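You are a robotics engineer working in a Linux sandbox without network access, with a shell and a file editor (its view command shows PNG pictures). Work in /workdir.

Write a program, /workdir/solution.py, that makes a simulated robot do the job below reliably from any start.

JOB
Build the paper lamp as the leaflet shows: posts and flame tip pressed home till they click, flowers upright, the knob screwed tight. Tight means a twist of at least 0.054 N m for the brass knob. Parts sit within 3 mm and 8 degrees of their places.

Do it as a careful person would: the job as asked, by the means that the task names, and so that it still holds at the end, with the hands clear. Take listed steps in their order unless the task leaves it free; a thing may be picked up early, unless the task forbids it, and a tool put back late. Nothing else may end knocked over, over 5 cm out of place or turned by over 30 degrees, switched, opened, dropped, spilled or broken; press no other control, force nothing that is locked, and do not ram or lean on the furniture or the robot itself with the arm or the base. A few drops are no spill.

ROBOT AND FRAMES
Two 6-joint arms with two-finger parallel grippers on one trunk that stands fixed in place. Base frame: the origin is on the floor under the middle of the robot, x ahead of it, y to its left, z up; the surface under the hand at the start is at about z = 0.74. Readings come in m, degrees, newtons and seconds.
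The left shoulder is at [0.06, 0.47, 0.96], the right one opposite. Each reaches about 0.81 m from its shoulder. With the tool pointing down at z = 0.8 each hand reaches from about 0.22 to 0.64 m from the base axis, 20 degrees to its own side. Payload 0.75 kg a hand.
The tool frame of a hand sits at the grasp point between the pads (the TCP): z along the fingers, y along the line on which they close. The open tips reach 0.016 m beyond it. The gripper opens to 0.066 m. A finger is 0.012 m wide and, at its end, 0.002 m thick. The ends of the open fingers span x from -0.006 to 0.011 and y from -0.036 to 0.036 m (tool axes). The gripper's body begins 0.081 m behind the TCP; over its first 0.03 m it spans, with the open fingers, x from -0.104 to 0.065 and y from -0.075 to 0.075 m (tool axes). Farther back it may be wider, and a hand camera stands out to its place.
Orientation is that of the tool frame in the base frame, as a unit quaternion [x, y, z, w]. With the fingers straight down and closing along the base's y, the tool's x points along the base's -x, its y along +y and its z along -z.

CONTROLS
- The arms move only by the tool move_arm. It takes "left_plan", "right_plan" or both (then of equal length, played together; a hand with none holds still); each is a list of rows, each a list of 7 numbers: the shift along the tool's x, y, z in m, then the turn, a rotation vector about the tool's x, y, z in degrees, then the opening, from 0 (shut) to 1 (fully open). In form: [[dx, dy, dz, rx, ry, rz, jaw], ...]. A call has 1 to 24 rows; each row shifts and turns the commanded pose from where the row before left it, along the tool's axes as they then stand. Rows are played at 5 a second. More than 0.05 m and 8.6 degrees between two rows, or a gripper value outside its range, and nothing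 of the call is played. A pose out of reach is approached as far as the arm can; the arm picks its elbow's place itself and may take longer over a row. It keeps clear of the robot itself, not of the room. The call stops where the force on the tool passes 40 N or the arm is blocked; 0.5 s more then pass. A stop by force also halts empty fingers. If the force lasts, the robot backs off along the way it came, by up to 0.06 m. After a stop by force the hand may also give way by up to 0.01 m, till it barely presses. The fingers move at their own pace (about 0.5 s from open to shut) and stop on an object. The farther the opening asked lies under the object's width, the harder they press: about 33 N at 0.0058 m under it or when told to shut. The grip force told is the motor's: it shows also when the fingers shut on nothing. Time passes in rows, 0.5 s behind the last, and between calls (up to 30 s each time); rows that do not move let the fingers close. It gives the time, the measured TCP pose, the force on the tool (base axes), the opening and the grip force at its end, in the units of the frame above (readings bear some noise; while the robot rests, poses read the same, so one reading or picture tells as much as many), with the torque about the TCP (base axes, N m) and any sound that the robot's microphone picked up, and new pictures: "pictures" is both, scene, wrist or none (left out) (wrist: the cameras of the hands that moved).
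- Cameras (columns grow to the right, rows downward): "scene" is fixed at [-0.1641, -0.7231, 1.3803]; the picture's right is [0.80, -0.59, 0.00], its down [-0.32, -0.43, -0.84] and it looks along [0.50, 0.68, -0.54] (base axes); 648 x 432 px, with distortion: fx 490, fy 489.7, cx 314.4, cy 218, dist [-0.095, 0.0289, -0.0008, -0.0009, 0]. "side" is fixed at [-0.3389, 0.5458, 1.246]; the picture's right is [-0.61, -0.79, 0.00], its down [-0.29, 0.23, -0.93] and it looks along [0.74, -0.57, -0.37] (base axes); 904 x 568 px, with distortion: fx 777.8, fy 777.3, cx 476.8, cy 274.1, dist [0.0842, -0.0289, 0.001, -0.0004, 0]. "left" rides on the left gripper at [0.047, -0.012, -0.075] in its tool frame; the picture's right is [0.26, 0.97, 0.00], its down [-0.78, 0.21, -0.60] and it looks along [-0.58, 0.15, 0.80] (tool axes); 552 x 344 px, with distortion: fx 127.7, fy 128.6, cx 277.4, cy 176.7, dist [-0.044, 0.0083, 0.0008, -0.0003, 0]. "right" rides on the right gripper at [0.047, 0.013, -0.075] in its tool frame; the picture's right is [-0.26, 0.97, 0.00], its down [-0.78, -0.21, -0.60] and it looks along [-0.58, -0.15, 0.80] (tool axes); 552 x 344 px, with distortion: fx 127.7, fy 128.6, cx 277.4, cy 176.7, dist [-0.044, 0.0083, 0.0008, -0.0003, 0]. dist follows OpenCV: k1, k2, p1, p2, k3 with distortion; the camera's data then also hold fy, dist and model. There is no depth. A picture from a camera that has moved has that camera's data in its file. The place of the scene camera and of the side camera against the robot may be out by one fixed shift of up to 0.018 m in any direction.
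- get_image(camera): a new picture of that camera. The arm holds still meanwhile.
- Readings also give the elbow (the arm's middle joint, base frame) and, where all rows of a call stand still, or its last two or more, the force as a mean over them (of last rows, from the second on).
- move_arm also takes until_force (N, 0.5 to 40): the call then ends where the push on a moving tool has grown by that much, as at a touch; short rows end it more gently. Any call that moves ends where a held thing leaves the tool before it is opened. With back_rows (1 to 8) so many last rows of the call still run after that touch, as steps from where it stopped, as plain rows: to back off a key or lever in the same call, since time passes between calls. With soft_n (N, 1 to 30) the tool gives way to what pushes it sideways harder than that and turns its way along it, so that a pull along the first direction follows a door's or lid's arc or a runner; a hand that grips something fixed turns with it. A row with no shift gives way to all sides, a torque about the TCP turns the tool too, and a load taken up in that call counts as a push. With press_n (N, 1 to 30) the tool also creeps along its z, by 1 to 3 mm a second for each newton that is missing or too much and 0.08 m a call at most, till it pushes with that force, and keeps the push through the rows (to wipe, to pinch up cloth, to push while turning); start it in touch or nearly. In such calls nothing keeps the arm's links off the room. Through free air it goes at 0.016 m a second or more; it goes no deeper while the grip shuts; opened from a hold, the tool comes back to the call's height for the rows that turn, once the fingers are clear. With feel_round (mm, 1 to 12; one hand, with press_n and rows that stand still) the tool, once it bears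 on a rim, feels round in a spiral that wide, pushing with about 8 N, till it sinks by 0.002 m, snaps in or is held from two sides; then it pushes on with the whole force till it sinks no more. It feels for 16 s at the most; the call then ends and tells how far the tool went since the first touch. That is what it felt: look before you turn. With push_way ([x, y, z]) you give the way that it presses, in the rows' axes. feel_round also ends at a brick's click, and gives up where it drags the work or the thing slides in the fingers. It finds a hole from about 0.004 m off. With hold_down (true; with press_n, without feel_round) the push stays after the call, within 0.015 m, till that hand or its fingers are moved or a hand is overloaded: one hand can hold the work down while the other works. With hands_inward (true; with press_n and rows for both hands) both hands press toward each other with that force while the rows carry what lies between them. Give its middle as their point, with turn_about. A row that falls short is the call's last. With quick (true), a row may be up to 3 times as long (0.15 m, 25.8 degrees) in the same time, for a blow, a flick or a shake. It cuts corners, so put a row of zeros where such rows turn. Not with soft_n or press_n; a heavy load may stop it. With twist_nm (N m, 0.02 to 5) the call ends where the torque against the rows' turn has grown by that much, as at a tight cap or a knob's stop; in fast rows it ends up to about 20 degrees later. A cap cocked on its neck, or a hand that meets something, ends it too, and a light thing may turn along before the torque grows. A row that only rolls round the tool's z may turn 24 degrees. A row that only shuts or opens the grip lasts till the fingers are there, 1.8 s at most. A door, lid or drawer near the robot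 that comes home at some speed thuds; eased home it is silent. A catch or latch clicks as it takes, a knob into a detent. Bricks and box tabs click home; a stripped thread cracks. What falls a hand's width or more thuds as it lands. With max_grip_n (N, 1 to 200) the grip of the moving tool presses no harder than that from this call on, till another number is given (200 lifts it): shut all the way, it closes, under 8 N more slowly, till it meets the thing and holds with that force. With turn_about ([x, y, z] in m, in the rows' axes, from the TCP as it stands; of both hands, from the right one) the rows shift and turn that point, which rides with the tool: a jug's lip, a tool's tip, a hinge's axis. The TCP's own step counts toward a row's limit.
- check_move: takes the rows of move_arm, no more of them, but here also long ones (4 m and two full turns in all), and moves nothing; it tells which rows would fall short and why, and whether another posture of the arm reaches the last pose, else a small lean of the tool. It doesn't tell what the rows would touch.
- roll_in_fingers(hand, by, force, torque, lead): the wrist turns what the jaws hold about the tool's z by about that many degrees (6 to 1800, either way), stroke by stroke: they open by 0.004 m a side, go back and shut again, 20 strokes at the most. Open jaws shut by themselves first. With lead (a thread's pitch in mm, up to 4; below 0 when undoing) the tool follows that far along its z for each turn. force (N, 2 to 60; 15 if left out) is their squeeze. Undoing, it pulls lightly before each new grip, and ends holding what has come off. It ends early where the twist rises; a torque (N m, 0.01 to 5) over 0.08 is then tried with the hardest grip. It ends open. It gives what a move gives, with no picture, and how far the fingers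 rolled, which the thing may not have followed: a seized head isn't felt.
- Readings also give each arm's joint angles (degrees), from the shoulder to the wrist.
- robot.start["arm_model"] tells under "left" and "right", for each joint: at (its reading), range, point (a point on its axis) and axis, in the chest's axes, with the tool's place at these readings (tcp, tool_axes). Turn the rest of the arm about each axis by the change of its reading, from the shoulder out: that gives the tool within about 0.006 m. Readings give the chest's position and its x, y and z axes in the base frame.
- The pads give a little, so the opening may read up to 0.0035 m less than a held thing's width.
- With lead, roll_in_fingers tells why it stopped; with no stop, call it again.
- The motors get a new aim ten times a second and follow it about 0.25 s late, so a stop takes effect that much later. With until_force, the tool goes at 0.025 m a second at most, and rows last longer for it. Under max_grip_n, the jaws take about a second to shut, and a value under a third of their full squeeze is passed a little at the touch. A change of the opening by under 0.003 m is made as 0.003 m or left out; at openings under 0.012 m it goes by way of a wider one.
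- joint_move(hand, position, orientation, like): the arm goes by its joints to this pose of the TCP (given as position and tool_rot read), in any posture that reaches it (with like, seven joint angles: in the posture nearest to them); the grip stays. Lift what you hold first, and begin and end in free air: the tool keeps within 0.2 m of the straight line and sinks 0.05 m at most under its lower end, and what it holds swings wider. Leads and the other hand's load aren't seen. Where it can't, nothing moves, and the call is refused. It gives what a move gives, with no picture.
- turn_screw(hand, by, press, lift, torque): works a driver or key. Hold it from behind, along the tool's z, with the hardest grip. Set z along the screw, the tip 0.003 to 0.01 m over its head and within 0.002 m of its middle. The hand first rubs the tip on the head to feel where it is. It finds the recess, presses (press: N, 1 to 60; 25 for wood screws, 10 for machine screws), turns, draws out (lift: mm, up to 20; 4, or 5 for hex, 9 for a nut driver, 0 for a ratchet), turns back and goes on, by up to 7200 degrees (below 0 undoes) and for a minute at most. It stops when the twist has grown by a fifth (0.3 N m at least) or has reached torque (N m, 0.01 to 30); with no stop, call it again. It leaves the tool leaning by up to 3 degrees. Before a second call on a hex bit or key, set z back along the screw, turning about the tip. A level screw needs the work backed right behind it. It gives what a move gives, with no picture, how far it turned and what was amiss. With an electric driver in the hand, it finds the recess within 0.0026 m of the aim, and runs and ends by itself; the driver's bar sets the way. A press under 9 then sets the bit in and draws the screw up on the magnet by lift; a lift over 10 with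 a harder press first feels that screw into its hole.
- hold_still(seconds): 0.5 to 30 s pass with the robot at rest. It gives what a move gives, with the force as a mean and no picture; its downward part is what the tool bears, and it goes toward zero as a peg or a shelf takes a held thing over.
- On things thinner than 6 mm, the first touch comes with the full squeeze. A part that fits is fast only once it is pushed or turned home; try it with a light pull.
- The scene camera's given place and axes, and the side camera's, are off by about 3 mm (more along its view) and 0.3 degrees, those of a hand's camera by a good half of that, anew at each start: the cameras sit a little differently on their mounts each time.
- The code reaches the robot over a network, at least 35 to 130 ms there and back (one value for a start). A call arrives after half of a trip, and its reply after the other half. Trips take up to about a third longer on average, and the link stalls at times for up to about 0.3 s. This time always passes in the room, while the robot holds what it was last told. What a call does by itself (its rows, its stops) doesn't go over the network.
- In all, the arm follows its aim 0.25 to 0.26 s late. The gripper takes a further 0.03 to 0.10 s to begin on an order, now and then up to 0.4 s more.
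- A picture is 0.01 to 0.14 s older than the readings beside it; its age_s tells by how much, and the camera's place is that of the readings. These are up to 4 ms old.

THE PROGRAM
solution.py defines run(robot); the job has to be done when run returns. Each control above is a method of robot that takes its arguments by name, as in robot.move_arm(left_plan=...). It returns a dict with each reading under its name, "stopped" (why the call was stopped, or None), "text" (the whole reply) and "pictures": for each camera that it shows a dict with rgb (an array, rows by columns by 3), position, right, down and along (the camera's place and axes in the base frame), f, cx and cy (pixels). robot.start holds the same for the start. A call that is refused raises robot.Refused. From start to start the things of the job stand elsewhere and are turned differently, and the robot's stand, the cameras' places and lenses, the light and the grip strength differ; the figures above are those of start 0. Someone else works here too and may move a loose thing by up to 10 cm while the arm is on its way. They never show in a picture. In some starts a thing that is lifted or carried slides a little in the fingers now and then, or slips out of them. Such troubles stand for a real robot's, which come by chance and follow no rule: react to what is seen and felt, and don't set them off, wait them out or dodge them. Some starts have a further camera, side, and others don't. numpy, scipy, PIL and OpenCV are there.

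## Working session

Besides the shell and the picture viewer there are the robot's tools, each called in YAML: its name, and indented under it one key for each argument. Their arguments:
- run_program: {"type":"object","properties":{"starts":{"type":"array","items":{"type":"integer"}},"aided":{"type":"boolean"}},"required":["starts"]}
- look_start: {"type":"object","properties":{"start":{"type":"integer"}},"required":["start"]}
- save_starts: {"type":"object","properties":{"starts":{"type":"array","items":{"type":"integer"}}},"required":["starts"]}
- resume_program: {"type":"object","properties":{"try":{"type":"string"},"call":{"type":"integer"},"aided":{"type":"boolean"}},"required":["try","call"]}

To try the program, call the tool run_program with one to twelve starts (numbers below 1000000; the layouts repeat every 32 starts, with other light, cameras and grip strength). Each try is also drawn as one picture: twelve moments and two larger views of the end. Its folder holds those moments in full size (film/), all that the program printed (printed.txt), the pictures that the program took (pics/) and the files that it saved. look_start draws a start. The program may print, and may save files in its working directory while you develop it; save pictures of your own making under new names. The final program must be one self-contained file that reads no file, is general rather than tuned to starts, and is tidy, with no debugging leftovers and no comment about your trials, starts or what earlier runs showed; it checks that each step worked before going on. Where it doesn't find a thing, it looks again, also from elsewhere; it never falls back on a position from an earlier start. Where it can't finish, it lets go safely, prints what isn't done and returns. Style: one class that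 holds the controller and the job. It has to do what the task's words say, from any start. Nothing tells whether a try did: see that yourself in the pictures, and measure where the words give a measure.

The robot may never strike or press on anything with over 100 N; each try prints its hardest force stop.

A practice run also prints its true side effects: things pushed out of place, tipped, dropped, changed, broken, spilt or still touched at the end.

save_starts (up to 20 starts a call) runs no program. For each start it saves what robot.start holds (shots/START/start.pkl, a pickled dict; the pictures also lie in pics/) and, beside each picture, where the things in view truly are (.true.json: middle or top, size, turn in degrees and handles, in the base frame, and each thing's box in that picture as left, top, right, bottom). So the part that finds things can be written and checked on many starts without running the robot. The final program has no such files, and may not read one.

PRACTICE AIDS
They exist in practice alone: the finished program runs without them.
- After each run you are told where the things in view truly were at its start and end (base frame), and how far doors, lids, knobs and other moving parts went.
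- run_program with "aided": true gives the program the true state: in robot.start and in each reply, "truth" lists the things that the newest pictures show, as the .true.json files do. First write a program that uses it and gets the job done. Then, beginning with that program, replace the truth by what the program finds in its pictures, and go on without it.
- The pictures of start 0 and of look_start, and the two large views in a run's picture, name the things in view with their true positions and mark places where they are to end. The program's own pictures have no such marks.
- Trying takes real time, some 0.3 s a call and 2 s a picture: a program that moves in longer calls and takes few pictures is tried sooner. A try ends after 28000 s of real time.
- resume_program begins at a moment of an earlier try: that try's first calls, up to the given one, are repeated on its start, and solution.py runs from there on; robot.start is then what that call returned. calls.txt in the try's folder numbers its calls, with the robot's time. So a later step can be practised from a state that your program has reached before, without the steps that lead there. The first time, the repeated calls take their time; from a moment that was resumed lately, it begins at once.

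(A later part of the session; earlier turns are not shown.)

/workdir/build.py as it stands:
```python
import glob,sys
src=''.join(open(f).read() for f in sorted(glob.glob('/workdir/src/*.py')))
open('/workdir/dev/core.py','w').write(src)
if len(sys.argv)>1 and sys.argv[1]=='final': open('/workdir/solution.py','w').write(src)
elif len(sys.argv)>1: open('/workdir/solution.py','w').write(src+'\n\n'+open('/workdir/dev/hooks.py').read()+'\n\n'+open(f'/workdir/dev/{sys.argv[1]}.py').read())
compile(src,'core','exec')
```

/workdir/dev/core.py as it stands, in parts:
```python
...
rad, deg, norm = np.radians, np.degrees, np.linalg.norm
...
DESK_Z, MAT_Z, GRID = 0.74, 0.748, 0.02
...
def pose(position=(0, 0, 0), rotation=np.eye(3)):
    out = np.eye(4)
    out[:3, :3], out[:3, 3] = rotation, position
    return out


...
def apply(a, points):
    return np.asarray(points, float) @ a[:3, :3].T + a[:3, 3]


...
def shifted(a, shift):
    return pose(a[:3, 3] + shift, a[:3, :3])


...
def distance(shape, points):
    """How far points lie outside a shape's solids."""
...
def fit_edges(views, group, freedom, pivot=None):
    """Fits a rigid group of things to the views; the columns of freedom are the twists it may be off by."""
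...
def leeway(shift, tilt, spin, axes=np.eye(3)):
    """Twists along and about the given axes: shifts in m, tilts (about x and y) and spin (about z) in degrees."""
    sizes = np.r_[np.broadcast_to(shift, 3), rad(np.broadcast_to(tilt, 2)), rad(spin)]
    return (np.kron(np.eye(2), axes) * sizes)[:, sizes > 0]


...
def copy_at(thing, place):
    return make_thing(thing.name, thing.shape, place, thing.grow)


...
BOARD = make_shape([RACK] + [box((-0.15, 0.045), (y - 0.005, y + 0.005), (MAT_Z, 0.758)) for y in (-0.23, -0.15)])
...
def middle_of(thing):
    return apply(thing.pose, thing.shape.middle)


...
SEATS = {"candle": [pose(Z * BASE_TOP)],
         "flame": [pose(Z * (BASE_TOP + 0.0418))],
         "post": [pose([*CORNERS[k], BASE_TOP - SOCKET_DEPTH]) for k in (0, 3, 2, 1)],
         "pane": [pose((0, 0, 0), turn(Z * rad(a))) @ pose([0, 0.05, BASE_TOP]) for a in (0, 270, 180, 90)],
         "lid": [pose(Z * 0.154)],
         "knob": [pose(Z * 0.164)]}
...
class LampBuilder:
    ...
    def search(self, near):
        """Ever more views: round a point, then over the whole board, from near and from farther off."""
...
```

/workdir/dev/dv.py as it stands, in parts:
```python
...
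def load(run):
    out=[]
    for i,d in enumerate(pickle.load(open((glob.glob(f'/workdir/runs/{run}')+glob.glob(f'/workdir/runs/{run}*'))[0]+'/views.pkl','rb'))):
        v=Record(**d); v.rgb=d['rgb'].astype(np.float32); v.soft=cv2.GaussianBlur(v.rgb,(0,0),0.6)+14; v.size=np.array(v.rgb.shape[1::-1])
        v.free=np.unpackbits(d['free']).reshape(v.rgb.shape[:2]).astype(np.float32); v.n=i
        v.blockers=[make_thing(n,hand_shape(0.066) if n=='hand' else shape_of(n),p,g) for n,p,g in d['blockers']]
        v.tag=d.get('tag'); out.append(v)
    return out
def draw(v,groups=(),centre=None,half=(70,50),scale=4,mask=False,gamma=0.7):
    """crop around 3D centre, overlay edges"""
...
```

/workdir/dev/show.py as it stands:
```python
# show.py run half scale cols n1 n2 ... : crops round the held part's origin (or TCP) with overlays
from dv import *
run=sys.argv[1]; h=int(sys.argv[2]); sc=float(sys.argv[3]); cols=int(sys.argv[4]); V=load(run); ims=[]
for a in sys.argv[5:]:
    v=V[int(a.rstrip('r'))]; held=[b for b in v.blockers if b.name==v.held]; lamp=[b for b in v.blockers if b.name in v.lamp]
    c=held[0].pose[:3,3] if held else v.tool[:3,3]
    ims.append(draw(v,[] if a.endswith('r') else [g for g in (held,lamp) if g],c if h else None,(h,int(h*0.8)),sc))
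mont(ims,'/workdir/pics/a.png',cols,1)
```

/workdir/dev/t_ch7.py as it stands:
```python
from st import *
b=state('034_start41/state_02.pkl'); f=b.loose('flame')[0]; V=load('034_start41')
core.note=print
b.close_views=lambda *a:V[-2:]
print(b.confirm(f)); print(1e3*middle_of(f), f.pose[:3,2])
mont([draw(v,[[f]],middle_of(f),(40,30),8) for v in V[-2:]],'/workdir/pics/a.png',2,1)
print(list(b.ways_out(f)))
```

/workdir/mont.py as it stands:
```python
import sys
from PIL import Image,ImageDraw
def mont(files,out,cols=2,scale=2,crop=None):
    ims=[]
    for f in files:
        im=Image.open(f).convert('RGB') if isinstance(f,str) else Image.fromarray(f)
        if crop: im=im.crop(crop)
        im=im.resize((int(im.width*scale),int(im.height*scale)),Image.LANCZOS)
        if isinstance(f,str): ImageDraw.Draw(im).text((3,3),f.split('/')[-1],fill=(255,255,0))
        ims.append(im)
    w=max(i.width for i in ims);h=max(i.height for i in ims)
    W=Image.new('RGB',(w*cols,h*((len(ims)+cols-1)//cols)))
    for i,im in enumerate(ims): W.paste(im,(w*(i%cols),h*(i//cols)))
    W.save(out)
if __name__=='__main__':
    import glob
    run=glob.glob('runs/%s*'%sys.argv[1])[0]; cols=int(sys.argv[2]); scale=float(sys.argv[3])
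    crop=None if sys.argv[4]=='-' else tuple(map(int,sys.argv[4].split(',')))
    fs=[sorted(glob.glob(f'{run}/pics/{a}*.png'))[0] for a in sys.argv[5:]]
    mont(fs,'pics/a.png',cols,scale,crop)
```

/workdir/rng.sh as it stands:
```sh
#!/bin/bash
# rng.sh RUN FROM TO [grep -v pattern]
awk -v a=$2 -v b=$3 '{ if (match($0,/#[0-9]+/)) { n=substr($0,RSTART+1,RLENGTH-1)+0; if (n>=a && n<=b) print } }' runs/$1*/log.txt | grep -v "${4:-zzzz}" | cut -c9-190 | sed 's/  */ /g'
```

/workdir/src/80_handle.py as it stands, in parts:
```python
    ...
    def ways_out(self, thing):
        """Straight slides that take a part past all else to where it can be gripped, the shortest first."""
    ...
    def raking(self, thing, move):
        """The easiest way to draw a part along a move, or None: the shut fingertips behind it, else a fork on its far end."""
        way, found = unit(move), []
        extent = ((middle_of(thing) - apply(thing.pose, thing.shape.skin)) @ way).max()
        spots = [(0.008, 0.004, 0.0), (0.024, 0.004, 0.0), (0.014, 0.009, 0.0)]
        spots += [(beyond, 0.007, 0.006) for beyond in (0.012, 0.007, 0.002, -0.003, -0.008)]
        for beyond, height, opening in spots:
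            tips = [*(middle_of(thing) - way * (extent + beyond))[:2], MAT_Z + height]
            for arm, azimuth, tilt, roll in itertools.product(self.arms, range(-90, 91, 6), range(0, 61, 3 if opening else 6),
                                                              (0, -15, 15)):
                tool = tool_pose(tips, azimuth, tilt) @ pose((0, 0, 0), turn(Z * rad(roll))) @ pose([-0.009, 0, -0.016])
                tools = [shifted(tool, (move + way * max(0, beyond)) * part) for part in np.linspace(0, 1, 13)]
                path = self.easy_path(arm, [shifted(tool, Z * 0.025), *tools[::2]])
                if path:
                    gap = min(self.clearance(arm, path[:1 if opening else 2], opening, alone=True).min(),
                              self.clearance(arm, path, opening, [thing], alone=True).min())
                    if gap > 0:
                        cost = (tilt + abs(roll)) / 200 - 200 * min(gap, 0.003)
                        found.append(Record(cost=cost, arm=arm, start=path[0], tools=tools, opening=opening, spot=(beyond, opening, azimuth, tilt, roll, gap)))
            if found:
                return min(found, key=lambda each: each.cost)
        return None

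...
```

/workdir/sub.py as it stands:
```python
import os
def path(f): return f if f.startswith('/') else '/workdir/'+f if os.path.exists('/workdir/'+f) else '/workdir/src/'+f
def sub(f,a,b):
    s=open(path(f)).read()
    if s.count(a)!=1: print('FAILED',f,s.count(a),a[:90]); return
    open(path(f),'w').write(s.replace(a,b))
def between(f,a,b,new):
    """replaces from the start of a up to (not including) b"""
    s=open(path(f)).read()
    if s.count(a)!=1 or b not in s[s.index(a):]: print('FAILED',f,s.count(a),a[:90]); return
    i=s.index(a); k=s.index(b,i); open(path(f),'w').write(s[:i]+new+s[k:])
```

View /workdir/pics/a.png

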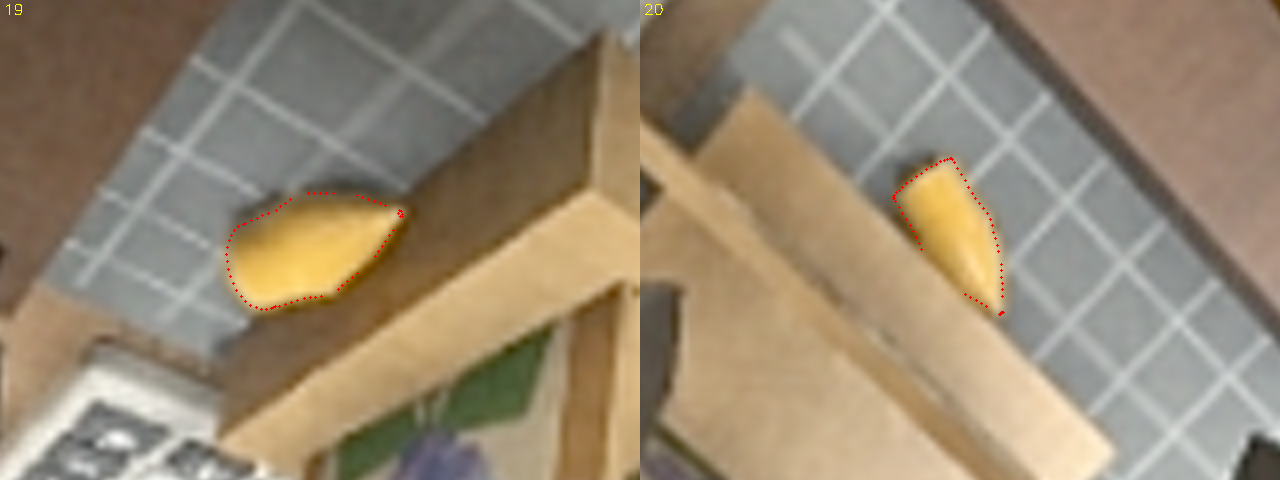

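```bash
cd /workdir && cat > /tmp/p.py <<'EOF'
from sub import *
sub('80_handle.py','''            tips = [*(middle_of(thing) - way * (extent + beyond))[:2], MAT_Z + height]
''','''            tips = np.append((middle_of(thing) - way * (extent + beyond))[:2], MAT_Z + height)
            beside = tips + np.outer([0, 0.002, -0.002, 0.004, -0.004], np.cross(Z, way))
            tips = beside[np.minimum(distance(BOARD, beside), 0.0125).argmax()]
''')
EOF
PYTHONPATH=/workdir python3 /tmp/p.py && python3 build.py full && cd dev && cat >> t_ch7.py <<'EOF'
for m in b.ways_out(f):
    s=b.raking(f,m); print(s and s.spot)
EOF
python3 t_ch7.py; cd ..; ./rng.sh 034_start36 60 200 "look\|lamp" | head -90 | cut -c1-100
```

```text
confirm flame 0.8257535976892071 0.7442221812238394 [23.29 -8.31  0.79]
True
[  16.64  106.46  757.16] [-0.96  0.26  0.09]
[array([-0.12,  0.00,  0.00])]
(0.007, 0.006, 24, 45, -15, np.float64(0.00030026439640635366))
#61] righted [-0.41 -0.67 0.91] [9.3, 8.9, -4.8]
#62] grip 0.68 0.82 [-0.02 -0.11 -0.17]
#63] in [ 0.08 0.46 0.18]
#70] misfit candle 0.85 306 [ 0.55 -0.02 -0.45] [-0.10 -0.19 0.00] [ 0.15 0.12 0.05 0.20 0.23]
#70] SAVED 02 70
#78] confirm flame 0.86 0.75 [ 0.39 -0.01 -0.65]
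#78] relay flame [-99.88 218.73 755.98] 1.39 1.31
#82] take flame 0.87 61 [-0.76 0.13 -0.02]
#85] gripped 0.0163 32.9 [ 0.56 -1.86 -0.61]
#87] grip 0.85 0.85 [-0.02 0.04 0.01]
#92] grip 1.0 1.0 [ 0.09 -0.03 0.11]
#106] confirm flame 0.99 0.76 [-0.12 1.05 0.16]
#106] route flame 1.2 right right 50.0 50.0
#114] take flame 0.98 66 [-0.29 -0.00 -0.02]
#117] gripped 0.0163 32.7 [ 0.09 0.98 0.78]
#119] grip 0.99 0.99 [ 0.04 -0.03 -0.12]
#124] grip 1.0 1.0 [ 0.04 0.01 -0.14]
#126] lower [ 0.55 -0.24 -0.21] [1.2, 2.3, 3.5]
#127] grip 0.99 0.99 [ 0.03 0.03 -0.13]
#129] lower [ 0.28 1.28 2.52] [0.0, 1.6, 5.7]
#130] press 4 [-0.02 1.18 8.97] [5.4, 9.9, -1.6]
#131] press 7 [-0.20 0.92 8.67] [1.7, 4.3, 11.3]
#132] press 9 [-0.20 0.92 8.56] [-5.4, -4.3, 12.0]
#134] grip 0.88 0.88 [-0.01 -0.03 -0.18]
#136] lower [ 1.82 0.93 6.11] [-5.8, -5.1, 11.5]
#137] press 4 [ 0.21 0.39 12.25] [4.2, 8.0, -1.3]
#138] press 7 [-0.73 0.16 11.23] [-8.4, -9.5, 12.5]
#139] press 9 [-0.98 -0.84 10.11] [-0.5, 2.0, 16.4]
#141] grip 0.89 0.89 [ 0.01 -0.04 -0.15]
#143] lower [ 0.66 2.05 4.76] [-0.6, 2.2, 8.5]
#144] press 4 [-1.55 1.96 10.44] [6.4, 10.9, -2.1]
#145] press 7 [-1.83 1.77 10.24] [-6.5, -6.7, 12.2]
#146] press 9 [-1.28 1.97 10.23] [-5.8, -4.3, 13.9]
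#148] grip 0.82 0.82 [ 0.01 -0.05 -0.14]
#150] lower [ 0.60 1.57 4.20] [0.4, 2.6, 8.1]
#151] press 4 [-0.60 0.61 10.55] [7.2, 9.8, -2.3]
#152] press 7 [-0.71 0.63 10.36] [-5.8, -8.2, 11.4]
#153] press 9 [-0.39 0.86 10.27] [-5.8, -8.0, 14.2]
#155] grip 0.85 0.85 [ 0.02 -0.04 -0.10]
#157] lower [-0.75 0.32 4.13] [-3.3, -2.0, 8.5]
#158] press 4 [-0.59 0.50 10.59] [-5.3, -7.9, 8.4]
#159] press 7 [-0.68 0.52 10.48] [-5.4, -6.3, 11.6]
#160] press 9 [-0.69 0.49 10.47] [-2.7, -3.0, 11.4]
#162] grip 0.88 0.88 [ 0.02 -0.03 -0.15]
#164] lower [-0.34 -0.69 3.39] [-1.9, 0.7, 7.5]
#165] press 4 [-0.23 -0.36 9.72] [-4.8, -2.0, 8.6]
#166] press 7 [-0.03 -0.36 9.72] [-2.1, 1.0, 12.0]
#167] press 9 [ 1.55 -0.26 9.73] [0.8, 3.2, 13.4]
#169] grip 0.89 0.89 [-0.00 -0.04 -0.15]
#171] lower [ 0.60 -2.27 4.20] [-0.5, 0.5, 6.7]
#172] press 4 [ 0.28 -2.02 10.42] [-2.6, -5.3, 7.3]
#173] press 7 [-0.21 -1.65 10.12] [-3.5, -5.4, 10.6]
#174] press 9 [-0.99 -0.92 9.71] [-5.9, -6.8, 14.0]
#176] grip 0.89 0.89 [ 0.02 -0.06 -0.11]
#178] lower [ 1.16 -1.41 3.31] [-0.1, 1.0, 6.9]
#179] press 4 [ 0.83 -1.25 9.65] [-6.3, -8.9, 7.9]
#180] press 7 [-0.47 -0.46 9.24] [-6.1, -7.8, 11.8]
#181] press 9 [-0.57 0.15 7.93] [-9.3, -10.4, 14.9]
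#182] !! move_arm None ['heard: snap']
#182] TROUBLE the flame does not find its peg
#186] grip 0.72 0.85 [-0.02 -0.02 -0.22]
#198] confirm flame 0.95 0.75 [ 2.36 -7.64 9.20]
#198] route flame 0.49 right right 50.0 50.0
```

```bash
cd /workdir && ./rng.sh 034_start36 182 250 "lamp" | head -60 | cut -c1-100; cd dev; python3 - <<'EOF'
from dv import *
V=load('034_start36'); print([(v.n,v.call) for v in V if 120<v.call<250])
EOF
```

```text
#182] !! move_arm None ['heard: snap']
#182] TROUBLE the flame does not find its peg
#186] look 37 right sure [-0.11 0.13 -0.17 -0.11 -0.02 0.13]
#186] grip 0.72 0.85 [-0.02 -0.02 -0.22]
#195] look 38 right sure [-0.59 0.12 0.00 0.10 -0.23 0.06]
#198] look 39 right sure [-0.14 0.28 0.03 -0.04 0.15 -0.05]
#198] confirm flame 0.95 0.75 [ 2.36 -7.64 9.20]
#198] route flame 0.49 right right 50.0 50.0
#202] look 40 right sure [ 0.43 0.01 -0.16 0.01 0.08 0.07]
#202] take flame 0.98 65 [ 0.14 -0.07 0.04]
#205] gripped 0.0161 33.7 [-0.57 0.36 0.62]
#207] look 41 right sure [-0.14 -0.05 0.03 -0.07 -0.08 0.22]
#207] grip 0.99 0.99 [ 0.09 0.03 -0.08]
#210] look 42 right sure [-0.12 -0.06 -0.22 -0.07 -0.08 -0.06]
#210] grip 0.99 0.99 [ 0.02 0.04 -0.03]
#212] lower [-0.09 0.89 -0.34] [-0.7, 0.8, 2.3]
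#213] look 43 right sure [ 0.22 -0.19 -0.08 -0.06 0.00 -0.09]
#213] grip 1.0 1.0 [ 0.01 0.06 -0.06]
#215] lower [ 0.75 -0.82 1.16] [0.0, 2.2, 3.7]
#216] press 4 [ 0.64 0.36 6.93] [0.8, 1.0, 2.2]
#219] SAVED 03 219
#219] sites [ 2.61 4.90 4.63 5.12 5.22 5.04 5.17 5.85 5.70 5.75]
#224] look 44 left sure [-0.09 0.00 -0.43 0.04 0.20 -0.03]
#227] look 45 left sure [ 0.13 -0.34 -0.16 -0.04 -0.04 -0.08]
#227] confirm knob 0.76 0.84 [ 1.34 -0.12 0.87]
#227] relay knob [-108.18 276.82 756.30] 1.59 1.44
#231] look 46 left sure [ 0.20 0.31 -0.08 0.00 0.24 -0.14]
#231] take knob 0.66 89 [ 0.01 -0.09 -0.02]
#234] gripped 0.0262 33.4 [ 1.28 -0.16 0.64]
#236] look 47 left sure [ 0.08 0.19 -0.10 0.15 0.07 -0.06]
#236] grip 0.65 0.71 [-0.03 -0.06 -0.31]
#239] look 48 left sure [-0.14 0.10 -0.69 0.16 0.05 -0.12]
#239] grip 0.64 0.69 [ 0.00 -0.17 -0.12]
#247] look 49 left sure [ 0.30 0.10 -0.32 0.01 0.05 0.18]
#250] look 50 left sure [ 0.24 0.05 0.26 -0.11 -0.02 -0.09]
#250] confirm knob 0.77 0.76 [-0.50 -0.28 1.17]
#250] route post 1 0.55 right right 55.0 55.0
[(28, 124), (29, 127), (30, 134), (31, 141), (32, 148), (33, 155), (34, 162), (35, 169), (36, 176), (37, 186), (38, 195), (39, 198), (40, 202), (41, 207), (42, 210), (43, 213), (44, 224), (45, 227), (46, 231), (47, 236), (48, 239), (49, 247)]
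```

```bash
cd /workdir/dev; python3 show.py 034_start36 60 3.5 4 29r 30r 36r 37r 38r 39r 42r 43r; sed -n 178,222p ../runs/034_start36/calls.txt | cut -c1-150
```

```text
178 209.1 s move_arm
179 209.9 s move_arm
180 210.6 s move_arm
181 211.5 s move_arm
182 212.5 s move_arm
183 213.5 s move_arm
184 214.1 s check_move
185 219.4 s move_arm
186 219.5 s get_image
187 220.8 s move_arm
188 220.9 s check_move
189 223.1 s move_arm
190 223.8 s move_arm
191 225.6 s move_arm
192 227.1 s move_arm
193 227.3 s check_move
194 229.1 s move_arm
195 229.1 s get_image
196 229.4 s check_move
197 234.3 s move_arm
198 234.4 s get_image
199 235.9 s move_arm
200 236.0 s check_move
201 241.2 s move_arm
202 241.3 s get_image
203 242.4 s move_arm
204 243.3 s move_arm
205 244.4 s move_arm
206 245.6 s move_arm
207 245.6 s get_image
208 245.8 s check_move
209 250.6 s move_arm
210 250.7 s get_image
211 250.9 s check_move
212 252.9 s move_arm
213 252.9 s get_image
214 253.2 s check_move
215 255.3 s move_arm
216 256.1 s move_arm
217 256.9 s move_arm
218 258.7 s move_arm
219 260.1 s move_arm
220 262.3 s check_move
221 265.7 s move_arm
222 266.0 s check_move
```

View /workdir/pics/a.png

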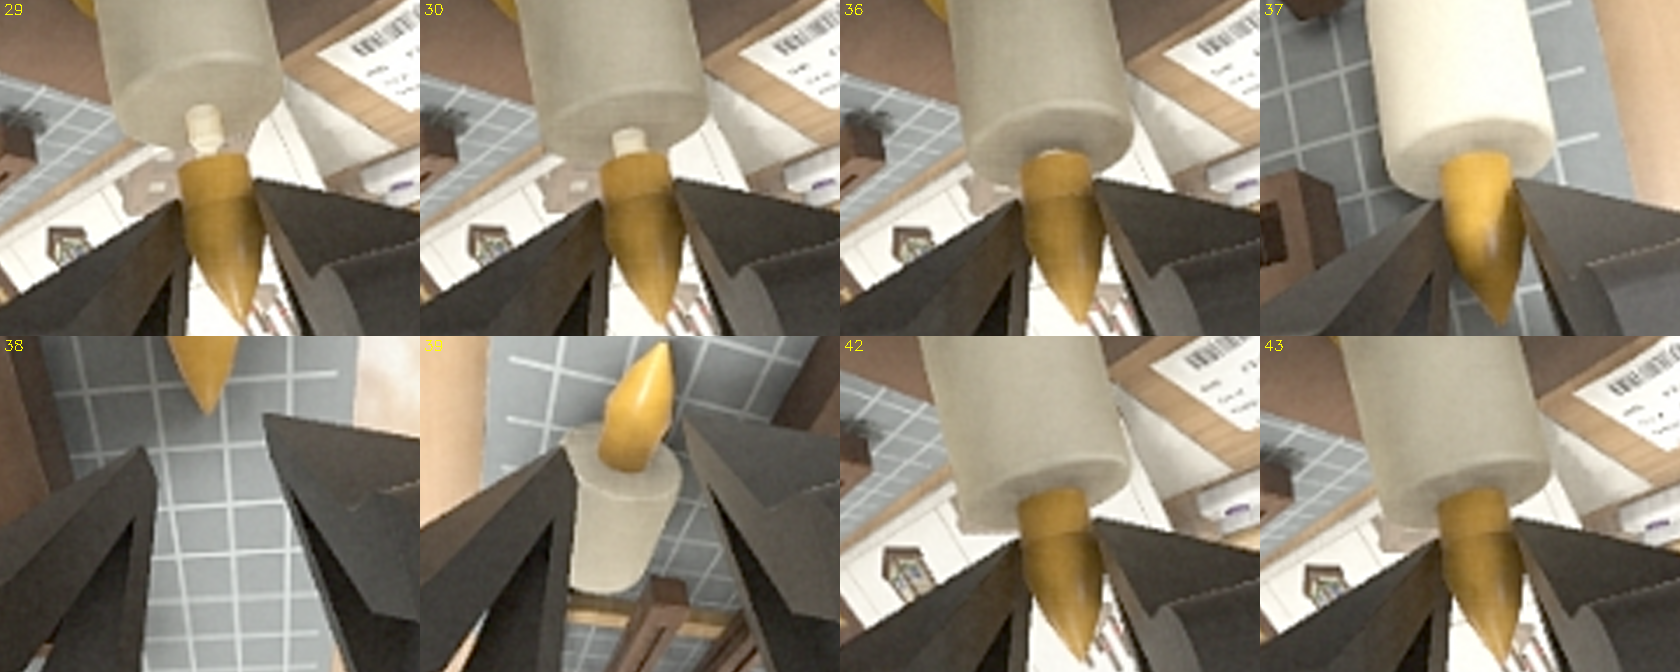

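```bash
cd /workdir && cat > /tmp/fs.py <<'EOF'
import glob,re,sys
for run in sorted(sum([glob.glob('runs/%s_*'%a) for a in sys.argv[1:]],[])):
    try: L=open(run+'/log.txt').read().split('\n')
    except: continue
    on=False; out=[]
    for l in L:
        if 'SAVED 02' in l: on=True
        if 'SAVED 03' in l: on=False
        if not on: continue
        m=re.search(r'\] +(lower|press (\d+)) \[([^\]]*)\]',l)
        if m:
            v=[float(x) for x in m.group(3).split()]
            if m.group(1)=='lower': last=v
            else:
                if m.group(2)=='4' and last: out.append('| (%.1f,%.1f) %.1f'%(last[0],last[1],last[2]+6.5)); last=None
                out.append('%s:%.1f'%(m.group(2),v[2]))
        if 'snap' in l: out.append('SNAP')
        if 'TROUBLE' in l: out.append('T')
    if out: print(run[5:],*out)
EOF
python3 /tmp/fs.py 030 031 032 033 034 | cut -c1-420
```

```text
030_start0 | (1.6,0.1) 9.0 4:8.5 7:8.2 10:8.2 13:5.9 16:4.3 19:0.5 22:-0.1 25:-5.4 T T T T T T
030_start10 | (2.4,0.2) 10.0 4:8.8 7:7.3 10:6.5 13:6.7 16:4.5 19:3.8 SNAP 22:-0.8
030_start16 | (1.5,-2.1) 10.9 4:8.3 7:7.5 10:7.3 13:3.2 16:2.1 SNAP 19:-0.6
030_start17 | (-0.2,-0.6) 8.5 4:7.3 7:6.2 10:5.7 13:5.4 16:5.4 19:3.3 SNAP 22:-0.5
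030_start19 | (-0.0,-0.8) 9.3 4:8.2 7:6.7 10:5.5 13:4.5 16:5.2 19:2.1 22:1.7 25:-2.4 28:-5.5 4:-0.0 7:-0.5 10:-0.8 13:-0.9 SNAP 16:-2.9
030_start3 | (-0.2,0.8) 8.1 4:6.7 7:6.2 10:4.7 13:3.6 SNAP 16:-0.3
030_start6 | (0.6,-0.1) 8.5 4:7.2 7:5.8 10:4.6 13:4.1 16:3.3 SNAP 19:-0.2
030_start7 | (0.2,-0.4) 8.1 4:5.8 7:4.5 10:3.8 SNAP 13:0.1
031_start0 | (0.1,-0.5) 7.8 4:7.0 10:4.4 SNAP 13:0.3
031_start10 | (1.8,0.9) 8.5 4:8.7 7:9.0 9:6.0 10:5.2 13:4.4 16:3.8 SNAP 19:-0.1
031_start16 | (0.4,-0.4) 7.8 4:6.2 10:4.9 13:4.8 16:3.2 SNAP 19:-0.4
031_start17 | (-0.3,-0.9) 8.1 4:8.1 7:8.0 9:7.7 | (-0.9,-0.3) 7.5 4:7.4 7:7.3 9:7.3 | (-1.3,0.0) 7.8 4:6.7 10:4.8 13:4.1 16:3.4 19:3.3 22:1.2 25:-4.3 4:-0.0 7:0.2 10:-0.3 SNAP 13:-1.4
031_start2 | (0.7,-1.2) 8.5 4:6.8 10:5.1 13:4.2 SNAP 16:-0.1
031_start5 | (0.1,0.1) 8.5 4:6.9 10:5.0 13:4.0 16:4.6 SNAP 19:-0.3
031_start6 | (0.8,0.3) 8.1 4:7.6 7:6.2 10:5.3 13:5.3 16:3.5 SNAP 19:0.2
031_start9 T T T | (-0.8,0.0) 7.9 4:7.4 7:7.0 10:5.6 13:5.2 16:5.1 SNAP 19:1.1
032_start11 | (0.7,0.6) 8.2 4:6.6 10:4.2 SNAP 13:1.0
032_start12 | (0.2,-0.3) 8.3 4:7.2 10:4.3 SNAP 13:0.4
032_start13 | (1.2,-0.7) 8.9 4:7.8 7:6.3 10:5.0 SNAP 13:1.8
032_start14 | (0.1,0.3) 8.1 4:7.0 10:5.1 SNAP 13:0.4
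032_start15 | (1.7,-0.8) 8.9 4:9.0 7:8.7 9:8.5 | (0.7,-0.7) 8.0 4:7.1 10:4.5 SNAP 13:0.2
032_start18 | (1.9,-0.0) 8.8 4:8.7 7:8.6 9:8.7 | (1.1,-0.4) 9.1 4:8.8 7:8.8 9:8.7 | (1.0,-0.3) 8.8 4:8.8 7:8.6 9:8.6 | (1.4,-0.1) 8.1 4:8.1 7:7.9 9:7.9 | (0.1,0.3) 8.4 4:8.3 7:8.5 9:8.3 | (0.7,0.8) 8.7 4:8.6 7:8.7 9:8.5 | (1.2,1.8) 8.6 4:8.6 7:8.8 9:8.5 | (0.9,0.8) 8.5 4:8.6 7:8.3 9:8.3 T | (0.5,0.5) 8.8 4:8.7 7:8.7 9:8.8 | (0.4,0.2) 8.8 4:8.6 7:8.6 9:8.8 | (-0.3,1.0) 8.0 4:7.9 7:7.9 9:7.7 | (0.2,1.1) 8.3 4:8.2 7:8.4
032_start8 | (0.6,0.5) 7.8 4:7.5 7:5.5 SNAP 10:1.5
032_start9 T T T T T T
033_start18 | (1.9,0.4) 9.1 4:9.5 7:9.0 9:9.1 | (0.5,1.3) 8.4 4:7.2 10:5.1 13:3.6 SNAP 16:1.2
033_start33 | (0.6,0.2) 7.9 4:6.9 10:4.4 SNAP 13:1.0
033_start35 | (0.9,0.5) 8.0 4:7.7 7:6.0 10:4.3 13:4.5 SNAP 16:0.5
033_start36 | (2.5,0.1) 8.5 4:8.4 7:8.2 9:8.3 | (1.4,-1.0) 8.1 4:8.4 7:8.2 9:8.2 | (0.5,0.4) 8.3 4:7.5 7:6.4 10:4.8 13:2.3 SNAP 16:0.9
033_start39 | (0.7,-1.9) 8.1 4:8.2 7:6.2 10:5.1 13:4.0 SNAP 16:0.7
033_start41 T T T T T T
033_start51 | (-0.1,-0.6) 7.9 4:7.4 7:6.8 10:4.9 13:4.2 16:3.6 SNAP 19:-0.9
033_start9 T T T T T T
034_start36 | (0.3,1.3) 9.0 4:9.0 7:8.7 9:8.6 | (1.8,0.9) 12.6 4:12.2 7:11.2 9:10.1 | (0.7,2.0) 11.3 4:10.4 7:10.2 9:10.2 | (0.6,1.6) 10.7 4:10.6 7:10.4 9:10.3 | (-0.8,0.3) 10.6 4:10.6 7:10.5 9:10.5 | (-0.3,-0.7) 9.9 4:9.7 7:9.7 9:9.7 | (0.6,-2.3) 10.7 4:10.4 7:10.1 9:9.7 | (1.2,-1.4) 9.8 4:9.7 7:9.2 9:7.9 SNAP T | (0.8,-0.8) 7.7 4:6.9
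034_start40 | (0.9,0.6) 8.3 4:6.9 10:4.7 SNAP 13:0.5
034_start41 T T T T T T
034_start42 | (-0.2,1.3) 8.5 4:7.9 7:7.0 10:5.8 13:4.8 16:4.9 SNAP 19:0.8
034_start46 | (0.6,-0.3) 8.5 4:8.1 7:7.0 10:6.5 13:5.4 16:6.2 19:4.6 SNAP 22:0.9
034_start9 | (0.4,-0.8) 8.7 4:8.1 7:7.5 10:6.6 13:5.8 16:5.0 19:5.1 SNAP 22:0.5
```

```bash
cd /workdir/dev; python3 - <<'EOF'
from dv import *
V=load('034_start36'); ims=[]
for n in (29,30,31,32,35,36):
    v=V[n]; lamp=[b for b in v.blockers if b.name in v.lamp]; held=[b for b in v.blockers if b.name==v.held]
    ims.append(draw(v,[held,lamp],lamp[0].pose[:3,3]+[0,0,0.05],(55,62),5))
mont(ims,'/workdir/pics/a.png',3,1)
EOF
cd ..; ./rng.sh 034_start36 124 150 | grep "lamp\|look"
```

```text
#124] look 28 right sure [ 0.22 -0.48 -0.39 -0.04 -0.02 0.02]
#124] lamp 0.82 481 [ 0.73 0.06 747.53] -0.1 [ 0.06 0.06 0.28 0.62 0.67 0.12]
#127] look 29 right sure [-0.05 -0.16 0.04 -0.02 0.09 -0.05]
#127] lamp 0.76 448 [ 0.67 0.02 747.68] -0.17 [ 0.07 0.06 0.26 0.65 0.66 0.12]
#134] look 30 right sure [ 0.01 -0.17 -0.23 -0.09 -0.04 -0.02]
#134] lamp 0.71 416 [ 0.68 0.03 747.73] -0.13 [ 0.07 0.06 0.28 0.66 0.69 0.13]
#141] look 31 right sure [-0.15 -0.15 0.01 -0.08 0.08 -0.07]
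#141] lamp 0.63 366 [ 0.81 0.09 747.85] -0.11 [ 0.07 0.06 0.30 0.72 0.76 0.14]
#148] look 32 right sure [ 0.04 -0.05 -0.36 -0.07 -0.01 -0.03]
#148] lamp 0.64 371 [ 0.67 0.02 747.83] -0.0186 [ 0.07 0.07 0.31 0.73 0.74 0.15]
```

View /workdir/pics/a.png

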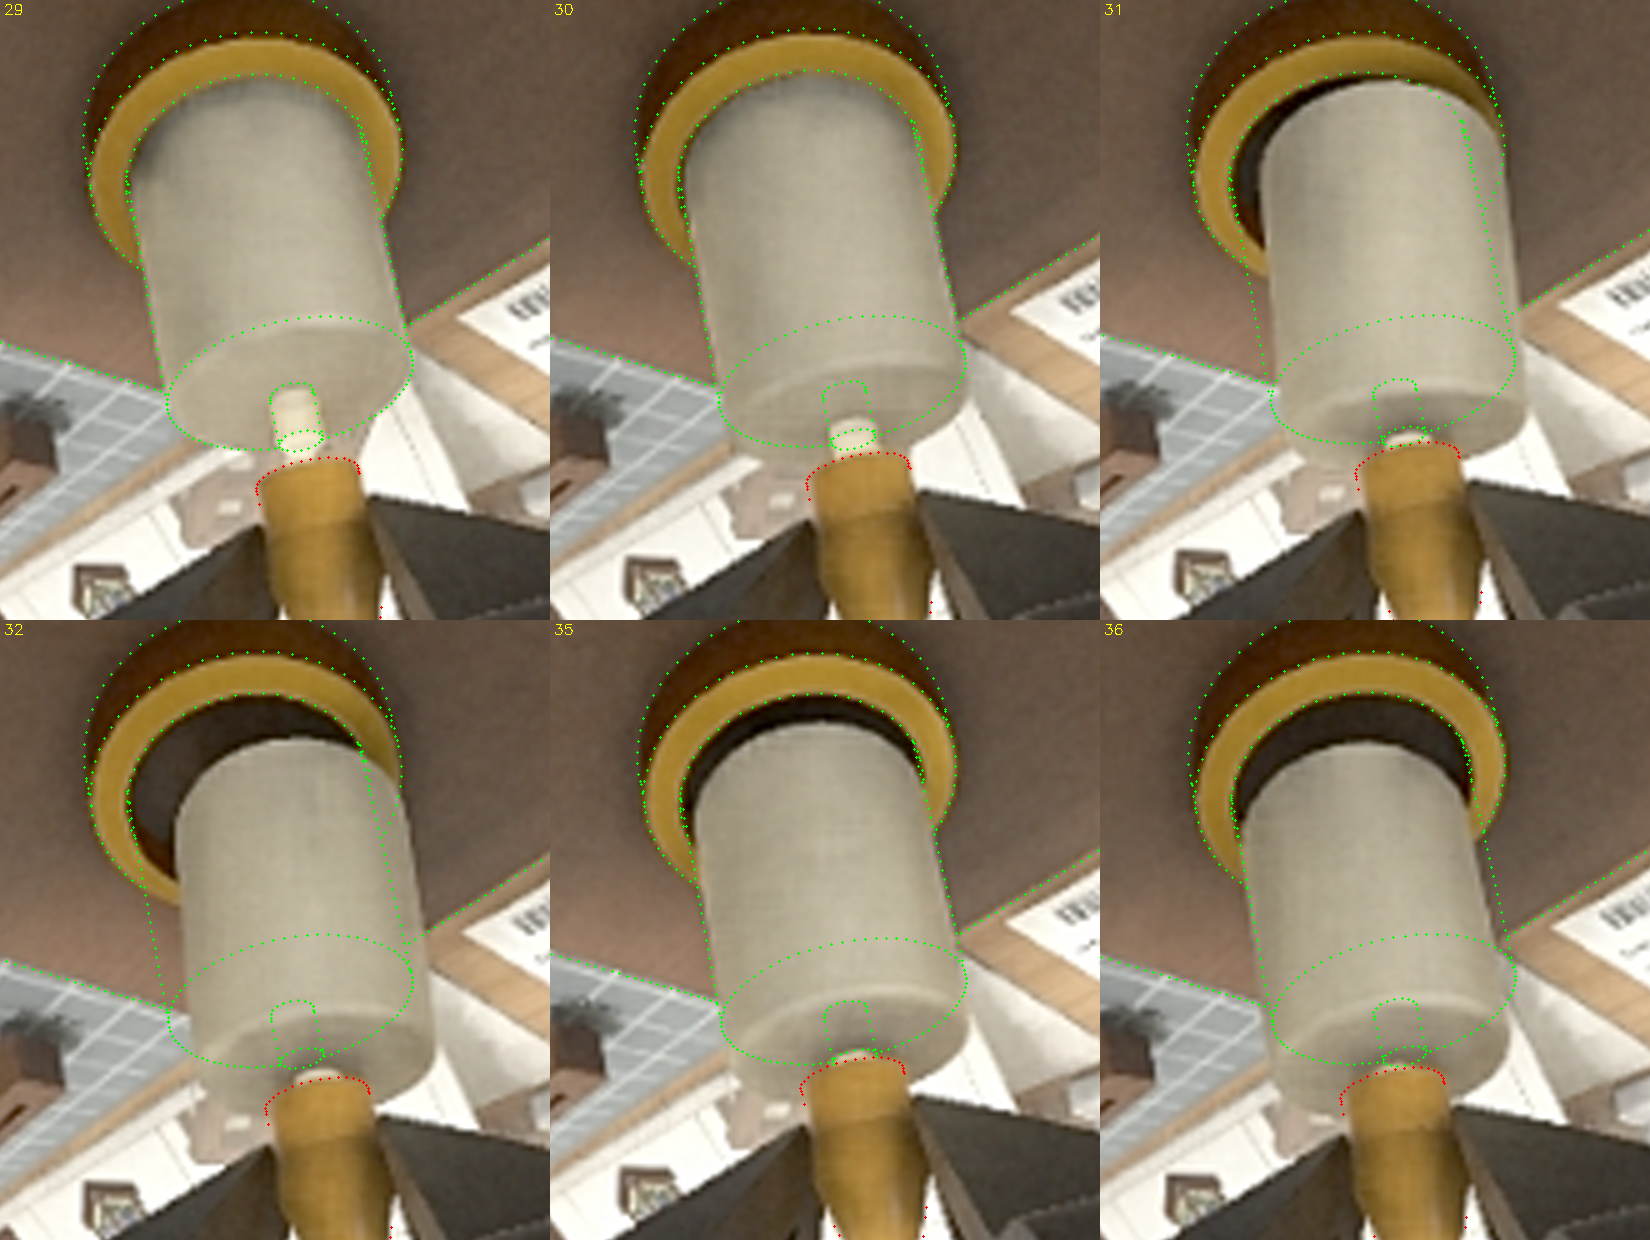

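```bash
cd /workdir/dev; cat > t_hang.py <<'EOF'
from dv import *
core.note=lambda *a:None
for run in sys.argv[1:]:
    V=load(run); print(run)
    for v in V:
        if v.held!='flame' or len(v.lamp)!=2: continue
        base,candle=[b for b in v.blockers if b.name in v.lamp]; fl=[b for b in v.blockers if b.name=='flame'][0]
        off=fl.pose[:3,3]-apply(base.pose,SEATS['flame'][0][:3,3])
        if norm(off)>0.017: continue
        s='%d flame %s'%(v.n,1e3*off)
        for z in (0,0.004,0.008):
            f=fit_edges([v],[copy_at(candle,shifted(candle.pose,Z*z))],leeway((0.001,0.001,0.0015),2,0),apply(candle.pose,Z*0.045))
            s+=' | %.2f/%d z%.1f'%(f.quality,f.count,1e3*(f.pose[2,3]-candle.pose[2,3]))
        print(s)
EOF
python3 t_hang.py 034_start36 031_start17 032_start15 033_start18 033_start36 032_start18 | head -60
```

```text
034_start36
29 flame [ 0.40 -0.47 13.24] | 0.79/137 z0.4 | 0.67/115 z1.2 | 0.71/126 z7.5
30 flame [ 0.38 -0.78 12.57] | 0.80/128 z3.6 | 0.76/114 z5.2 | 0.83/147 z6.4
31 flame [-0.30 -0.16 11.76] | 0.64/106 z1.1 | 0.61/108 z6.7 | 0.85/141 z8.8
32 flame [  0.62   0.86  14.26] | 0.55/96 z1.2 | 0.57/104 z3.7 | 0.78/130 z10.5
33 flame [-1.48 -1.11 10.83] | 0.56/91 z0.1 | 0.68/116 z6.8 | 0.67/116 z7.7
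34 flame [-0.86 -0.17 11.54] | 0.56/92 z0.6 | 0.85/141 z7.9 | 0.66/116 z8.5
35 flame [-0.54 -0.86 10.43] | 0.59/99 z-0.2 | 0.76/129 z6.8 | 0.76/129 z7.4
36 flame [-2.02 -2.13 12.19] | 0.52/92 z0.5 | 0.76/126 z8.6 | 0.62/105 z7.9
43 flame [  0.03   0.53  13.14] | 0.41/67 z-1.5 | 0.51/85 z4.7 | 0.90/143 z12.0
031_start17
29 flame [-0.39 -0.80 13.12] | 0.80/131 z0.2 | 0.81/129 z0.5 | 0.64/108 z7.7
30 flame [-0.38 -0.01 11.95] | 0.86/139 z0.1 | 0.82/130 z0.5 | 0.57/97 z7.4
31 flame [-0.63  0.80 13.95] | 0.83/137 z4.4 | 0.87/137 z5.5 | 0.79/137 z6.6
032_start15
24 flame [-0.41 -0.10 10.65] | 0.83/133 z0.1 | 0.82/129 z0.4 | 0.63/108 z7.4
25 flame [-1.37  0.09  9.12] | 0.92/134 z0.4 | 0.89/129 z0.9 | 0.77/119 z7.6
033_start18
29 flame [-1.04 -0.17 12.07] | 0.88/149 z0.1 | 0.88/147 z0.4 | 0.59/97 z9.7
30 flame [ 0.76 -0.38 10.76] | 0.82/132 z-0.1 | 0.82/132 z0.2 | 0.60/96 z8.9
033_start36
29 flame [ 0.22 -1.14 11.80] | 0.81/138 z0.4 | 0.77/129 z0.7 | 0.72/129 z7.1
30 flame [ 0.17 -0.93 10.61] | 0.86/140 z-0.2 | 0.82/131 z0.3 | 0.65/113 z7.5
31 flame [-0.34 -1.80 11.70] | 0.87/144 z0.0 | 0.79/130 z0.6 | 0.67/116 z6.9
032_start18
24 flame [  0.13   0.52  13.23] | 0.85/145 z0.1 | 0.85/146 z0.5 | 0.67/111 z10.4
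25 flame [ 0.53 -0.41 12.12] | 0.87/145 z-0.2 | 0.83/139 z0.2 | 0.45/74 z8.9
26 flame [-0.22  0.10 13.51] | 0.85/143 z-0.3 | 0.83/140 z0.1 | 0.68/117 z10.3
27 flame [ 1.16 -0.32 12.68] | 0.78/133 z0.0 | 0.77/128 z0.4 | 0.64/107 z10.5
28 flame [-0.03  0.08 11.64] | 0.82/138 z-0.2 | 0.81/137 z0.1 | 0.46/75 z8.5
29 flame [-0.50 -0.16 11.25] | 0.84/139 z-0.2 | 0.84/137 z0.1 | 0.51/83 z8.5
30 flame [  0.42   0.41  13.03] | 0.87/147 z-0.2 | 0.86/144 z0.2 | 0.52/87 z9.6
31 flame [  1.05   0.31  12.78] | 0.86/143 z-0.3 | 0.85/141 z0.0 | 0.55/92 z9.6
33 flame [  0.14   1.24  11.64] | 0.84/143 z-0.1 | 0.85/142 z0.3 | 0.60/100 z9.9
34 flame [-0.13  0.27 10.99] | 0.87/144 z-0.2 | 0.87/143 z0.2 | 0.65/107 z8.2
35 flame [  0.43   0.00  13.73] | 0.83/140 z-0.1 | 0.81/136 z0.2 | 0.50/84 z9.7
36 flame [  0.72   2.34  14.22] | 0.83/140 z-0.4 | 0.84/141 z0.0 | 0.48/82 z9.2
37 flame [-0.15  2.00 12.59] | 0.80/135 z-0.1 | 0.80/135 z0.2 | 0.53/89 z9.6
38 flame [-0.44  0.68 11.15] | 0.84/141 z-0.5 | 0.83/141 z-0.1 | 0.50/82 z9.1
39 flame [  0.18   0.85  12.46] | 0.83/140 z-0.1 | 0.86/144 z0.3 | 0.65/111 z8.5
40 flame [  0.65   1.34  13.72] | 0.86/145 z-0.4 | 0.86/143 z0.0 | 0.50/86 z8.4
42 flame [-0.12  0.75 15.22] | 0.87/149 z-0.0 | 0.88/151 z0.4 | 0.62/110 z8.0
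43 flame [  0.24   1.07  12.38] | 0.87/146 z-0.3 | 0.89/149 z0.1 | 0.56/96 z9.7
44 flame [  0.80   1.42  12.29] | 0.86/144 z-0.1 | 0.87/145 z0.2 | 0.53/93 z9.1
45 flame [  0.22   0.96  12.00] | 0.84/140 z-0.3 | 0.85/141 z0.1 | 0.62/107 z8.2
46 flame [  1.98   0.68  11.29] | 0.83/137 z-0.4 | 0.82/135 z-0.0 | 0.53/89 z8.7
47 flame [  0.28   1.11  13.19] | 0.86/146 z-0.3 | 0.84/143 z0.1 | 0.46/76 z9.5
48 flame [  1.02   2.01  13.09] | 0.79/133 z-0.5 | 0.79/133 z0.0 | 0.50/83 z9.2
49 flame [  1.33   1.85  11.94] | 0.83/139 z-0.2 | 0.81/134 z0.2 | 0.48/80 z9.1
51 flame [  0.35   1.51  14.23] | 0.85/146 z-0.3 | 0.84/145 z0.1 | 0.49/84 z9.5
52 flame [  2.10   1.91  15.84] | 0.84/145 z-0.3 | 0.84/144 z0.1 | 0.56/98 z9.6
53 flame [  0.94   1.32  12.11] | 0.83/138 z-0.3 | 0.85/141 z0.1 | 0.53/90 z9.3
54 flame [  0.89   1.05  13.78] | 0.85/144 z-0.2 | 0.84/142 z0.1 | 0.54/89 z9.6
55 flame [  1.76   1.36  13.78] | 0.83/141 z-0.3 | 0.84/142 z0.1 | 0.51/87 z9.7
56 flame [  1.29   2.76  13.15] | 0.85/143 z-0.4 | 0.85/143 z-0.0 | 0.49/86 z9.5
57 flame [  2.31   2.23  14.61] | 0.83/142 z-0.3 | 0.83/141 z0.1 | 0.46/80 z9.7
58 flame [  1.51   1.15  12.62] | 0.85/144 z-0.1 | 0.81/135 z0.3 | 0.50/86 z9.2
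```

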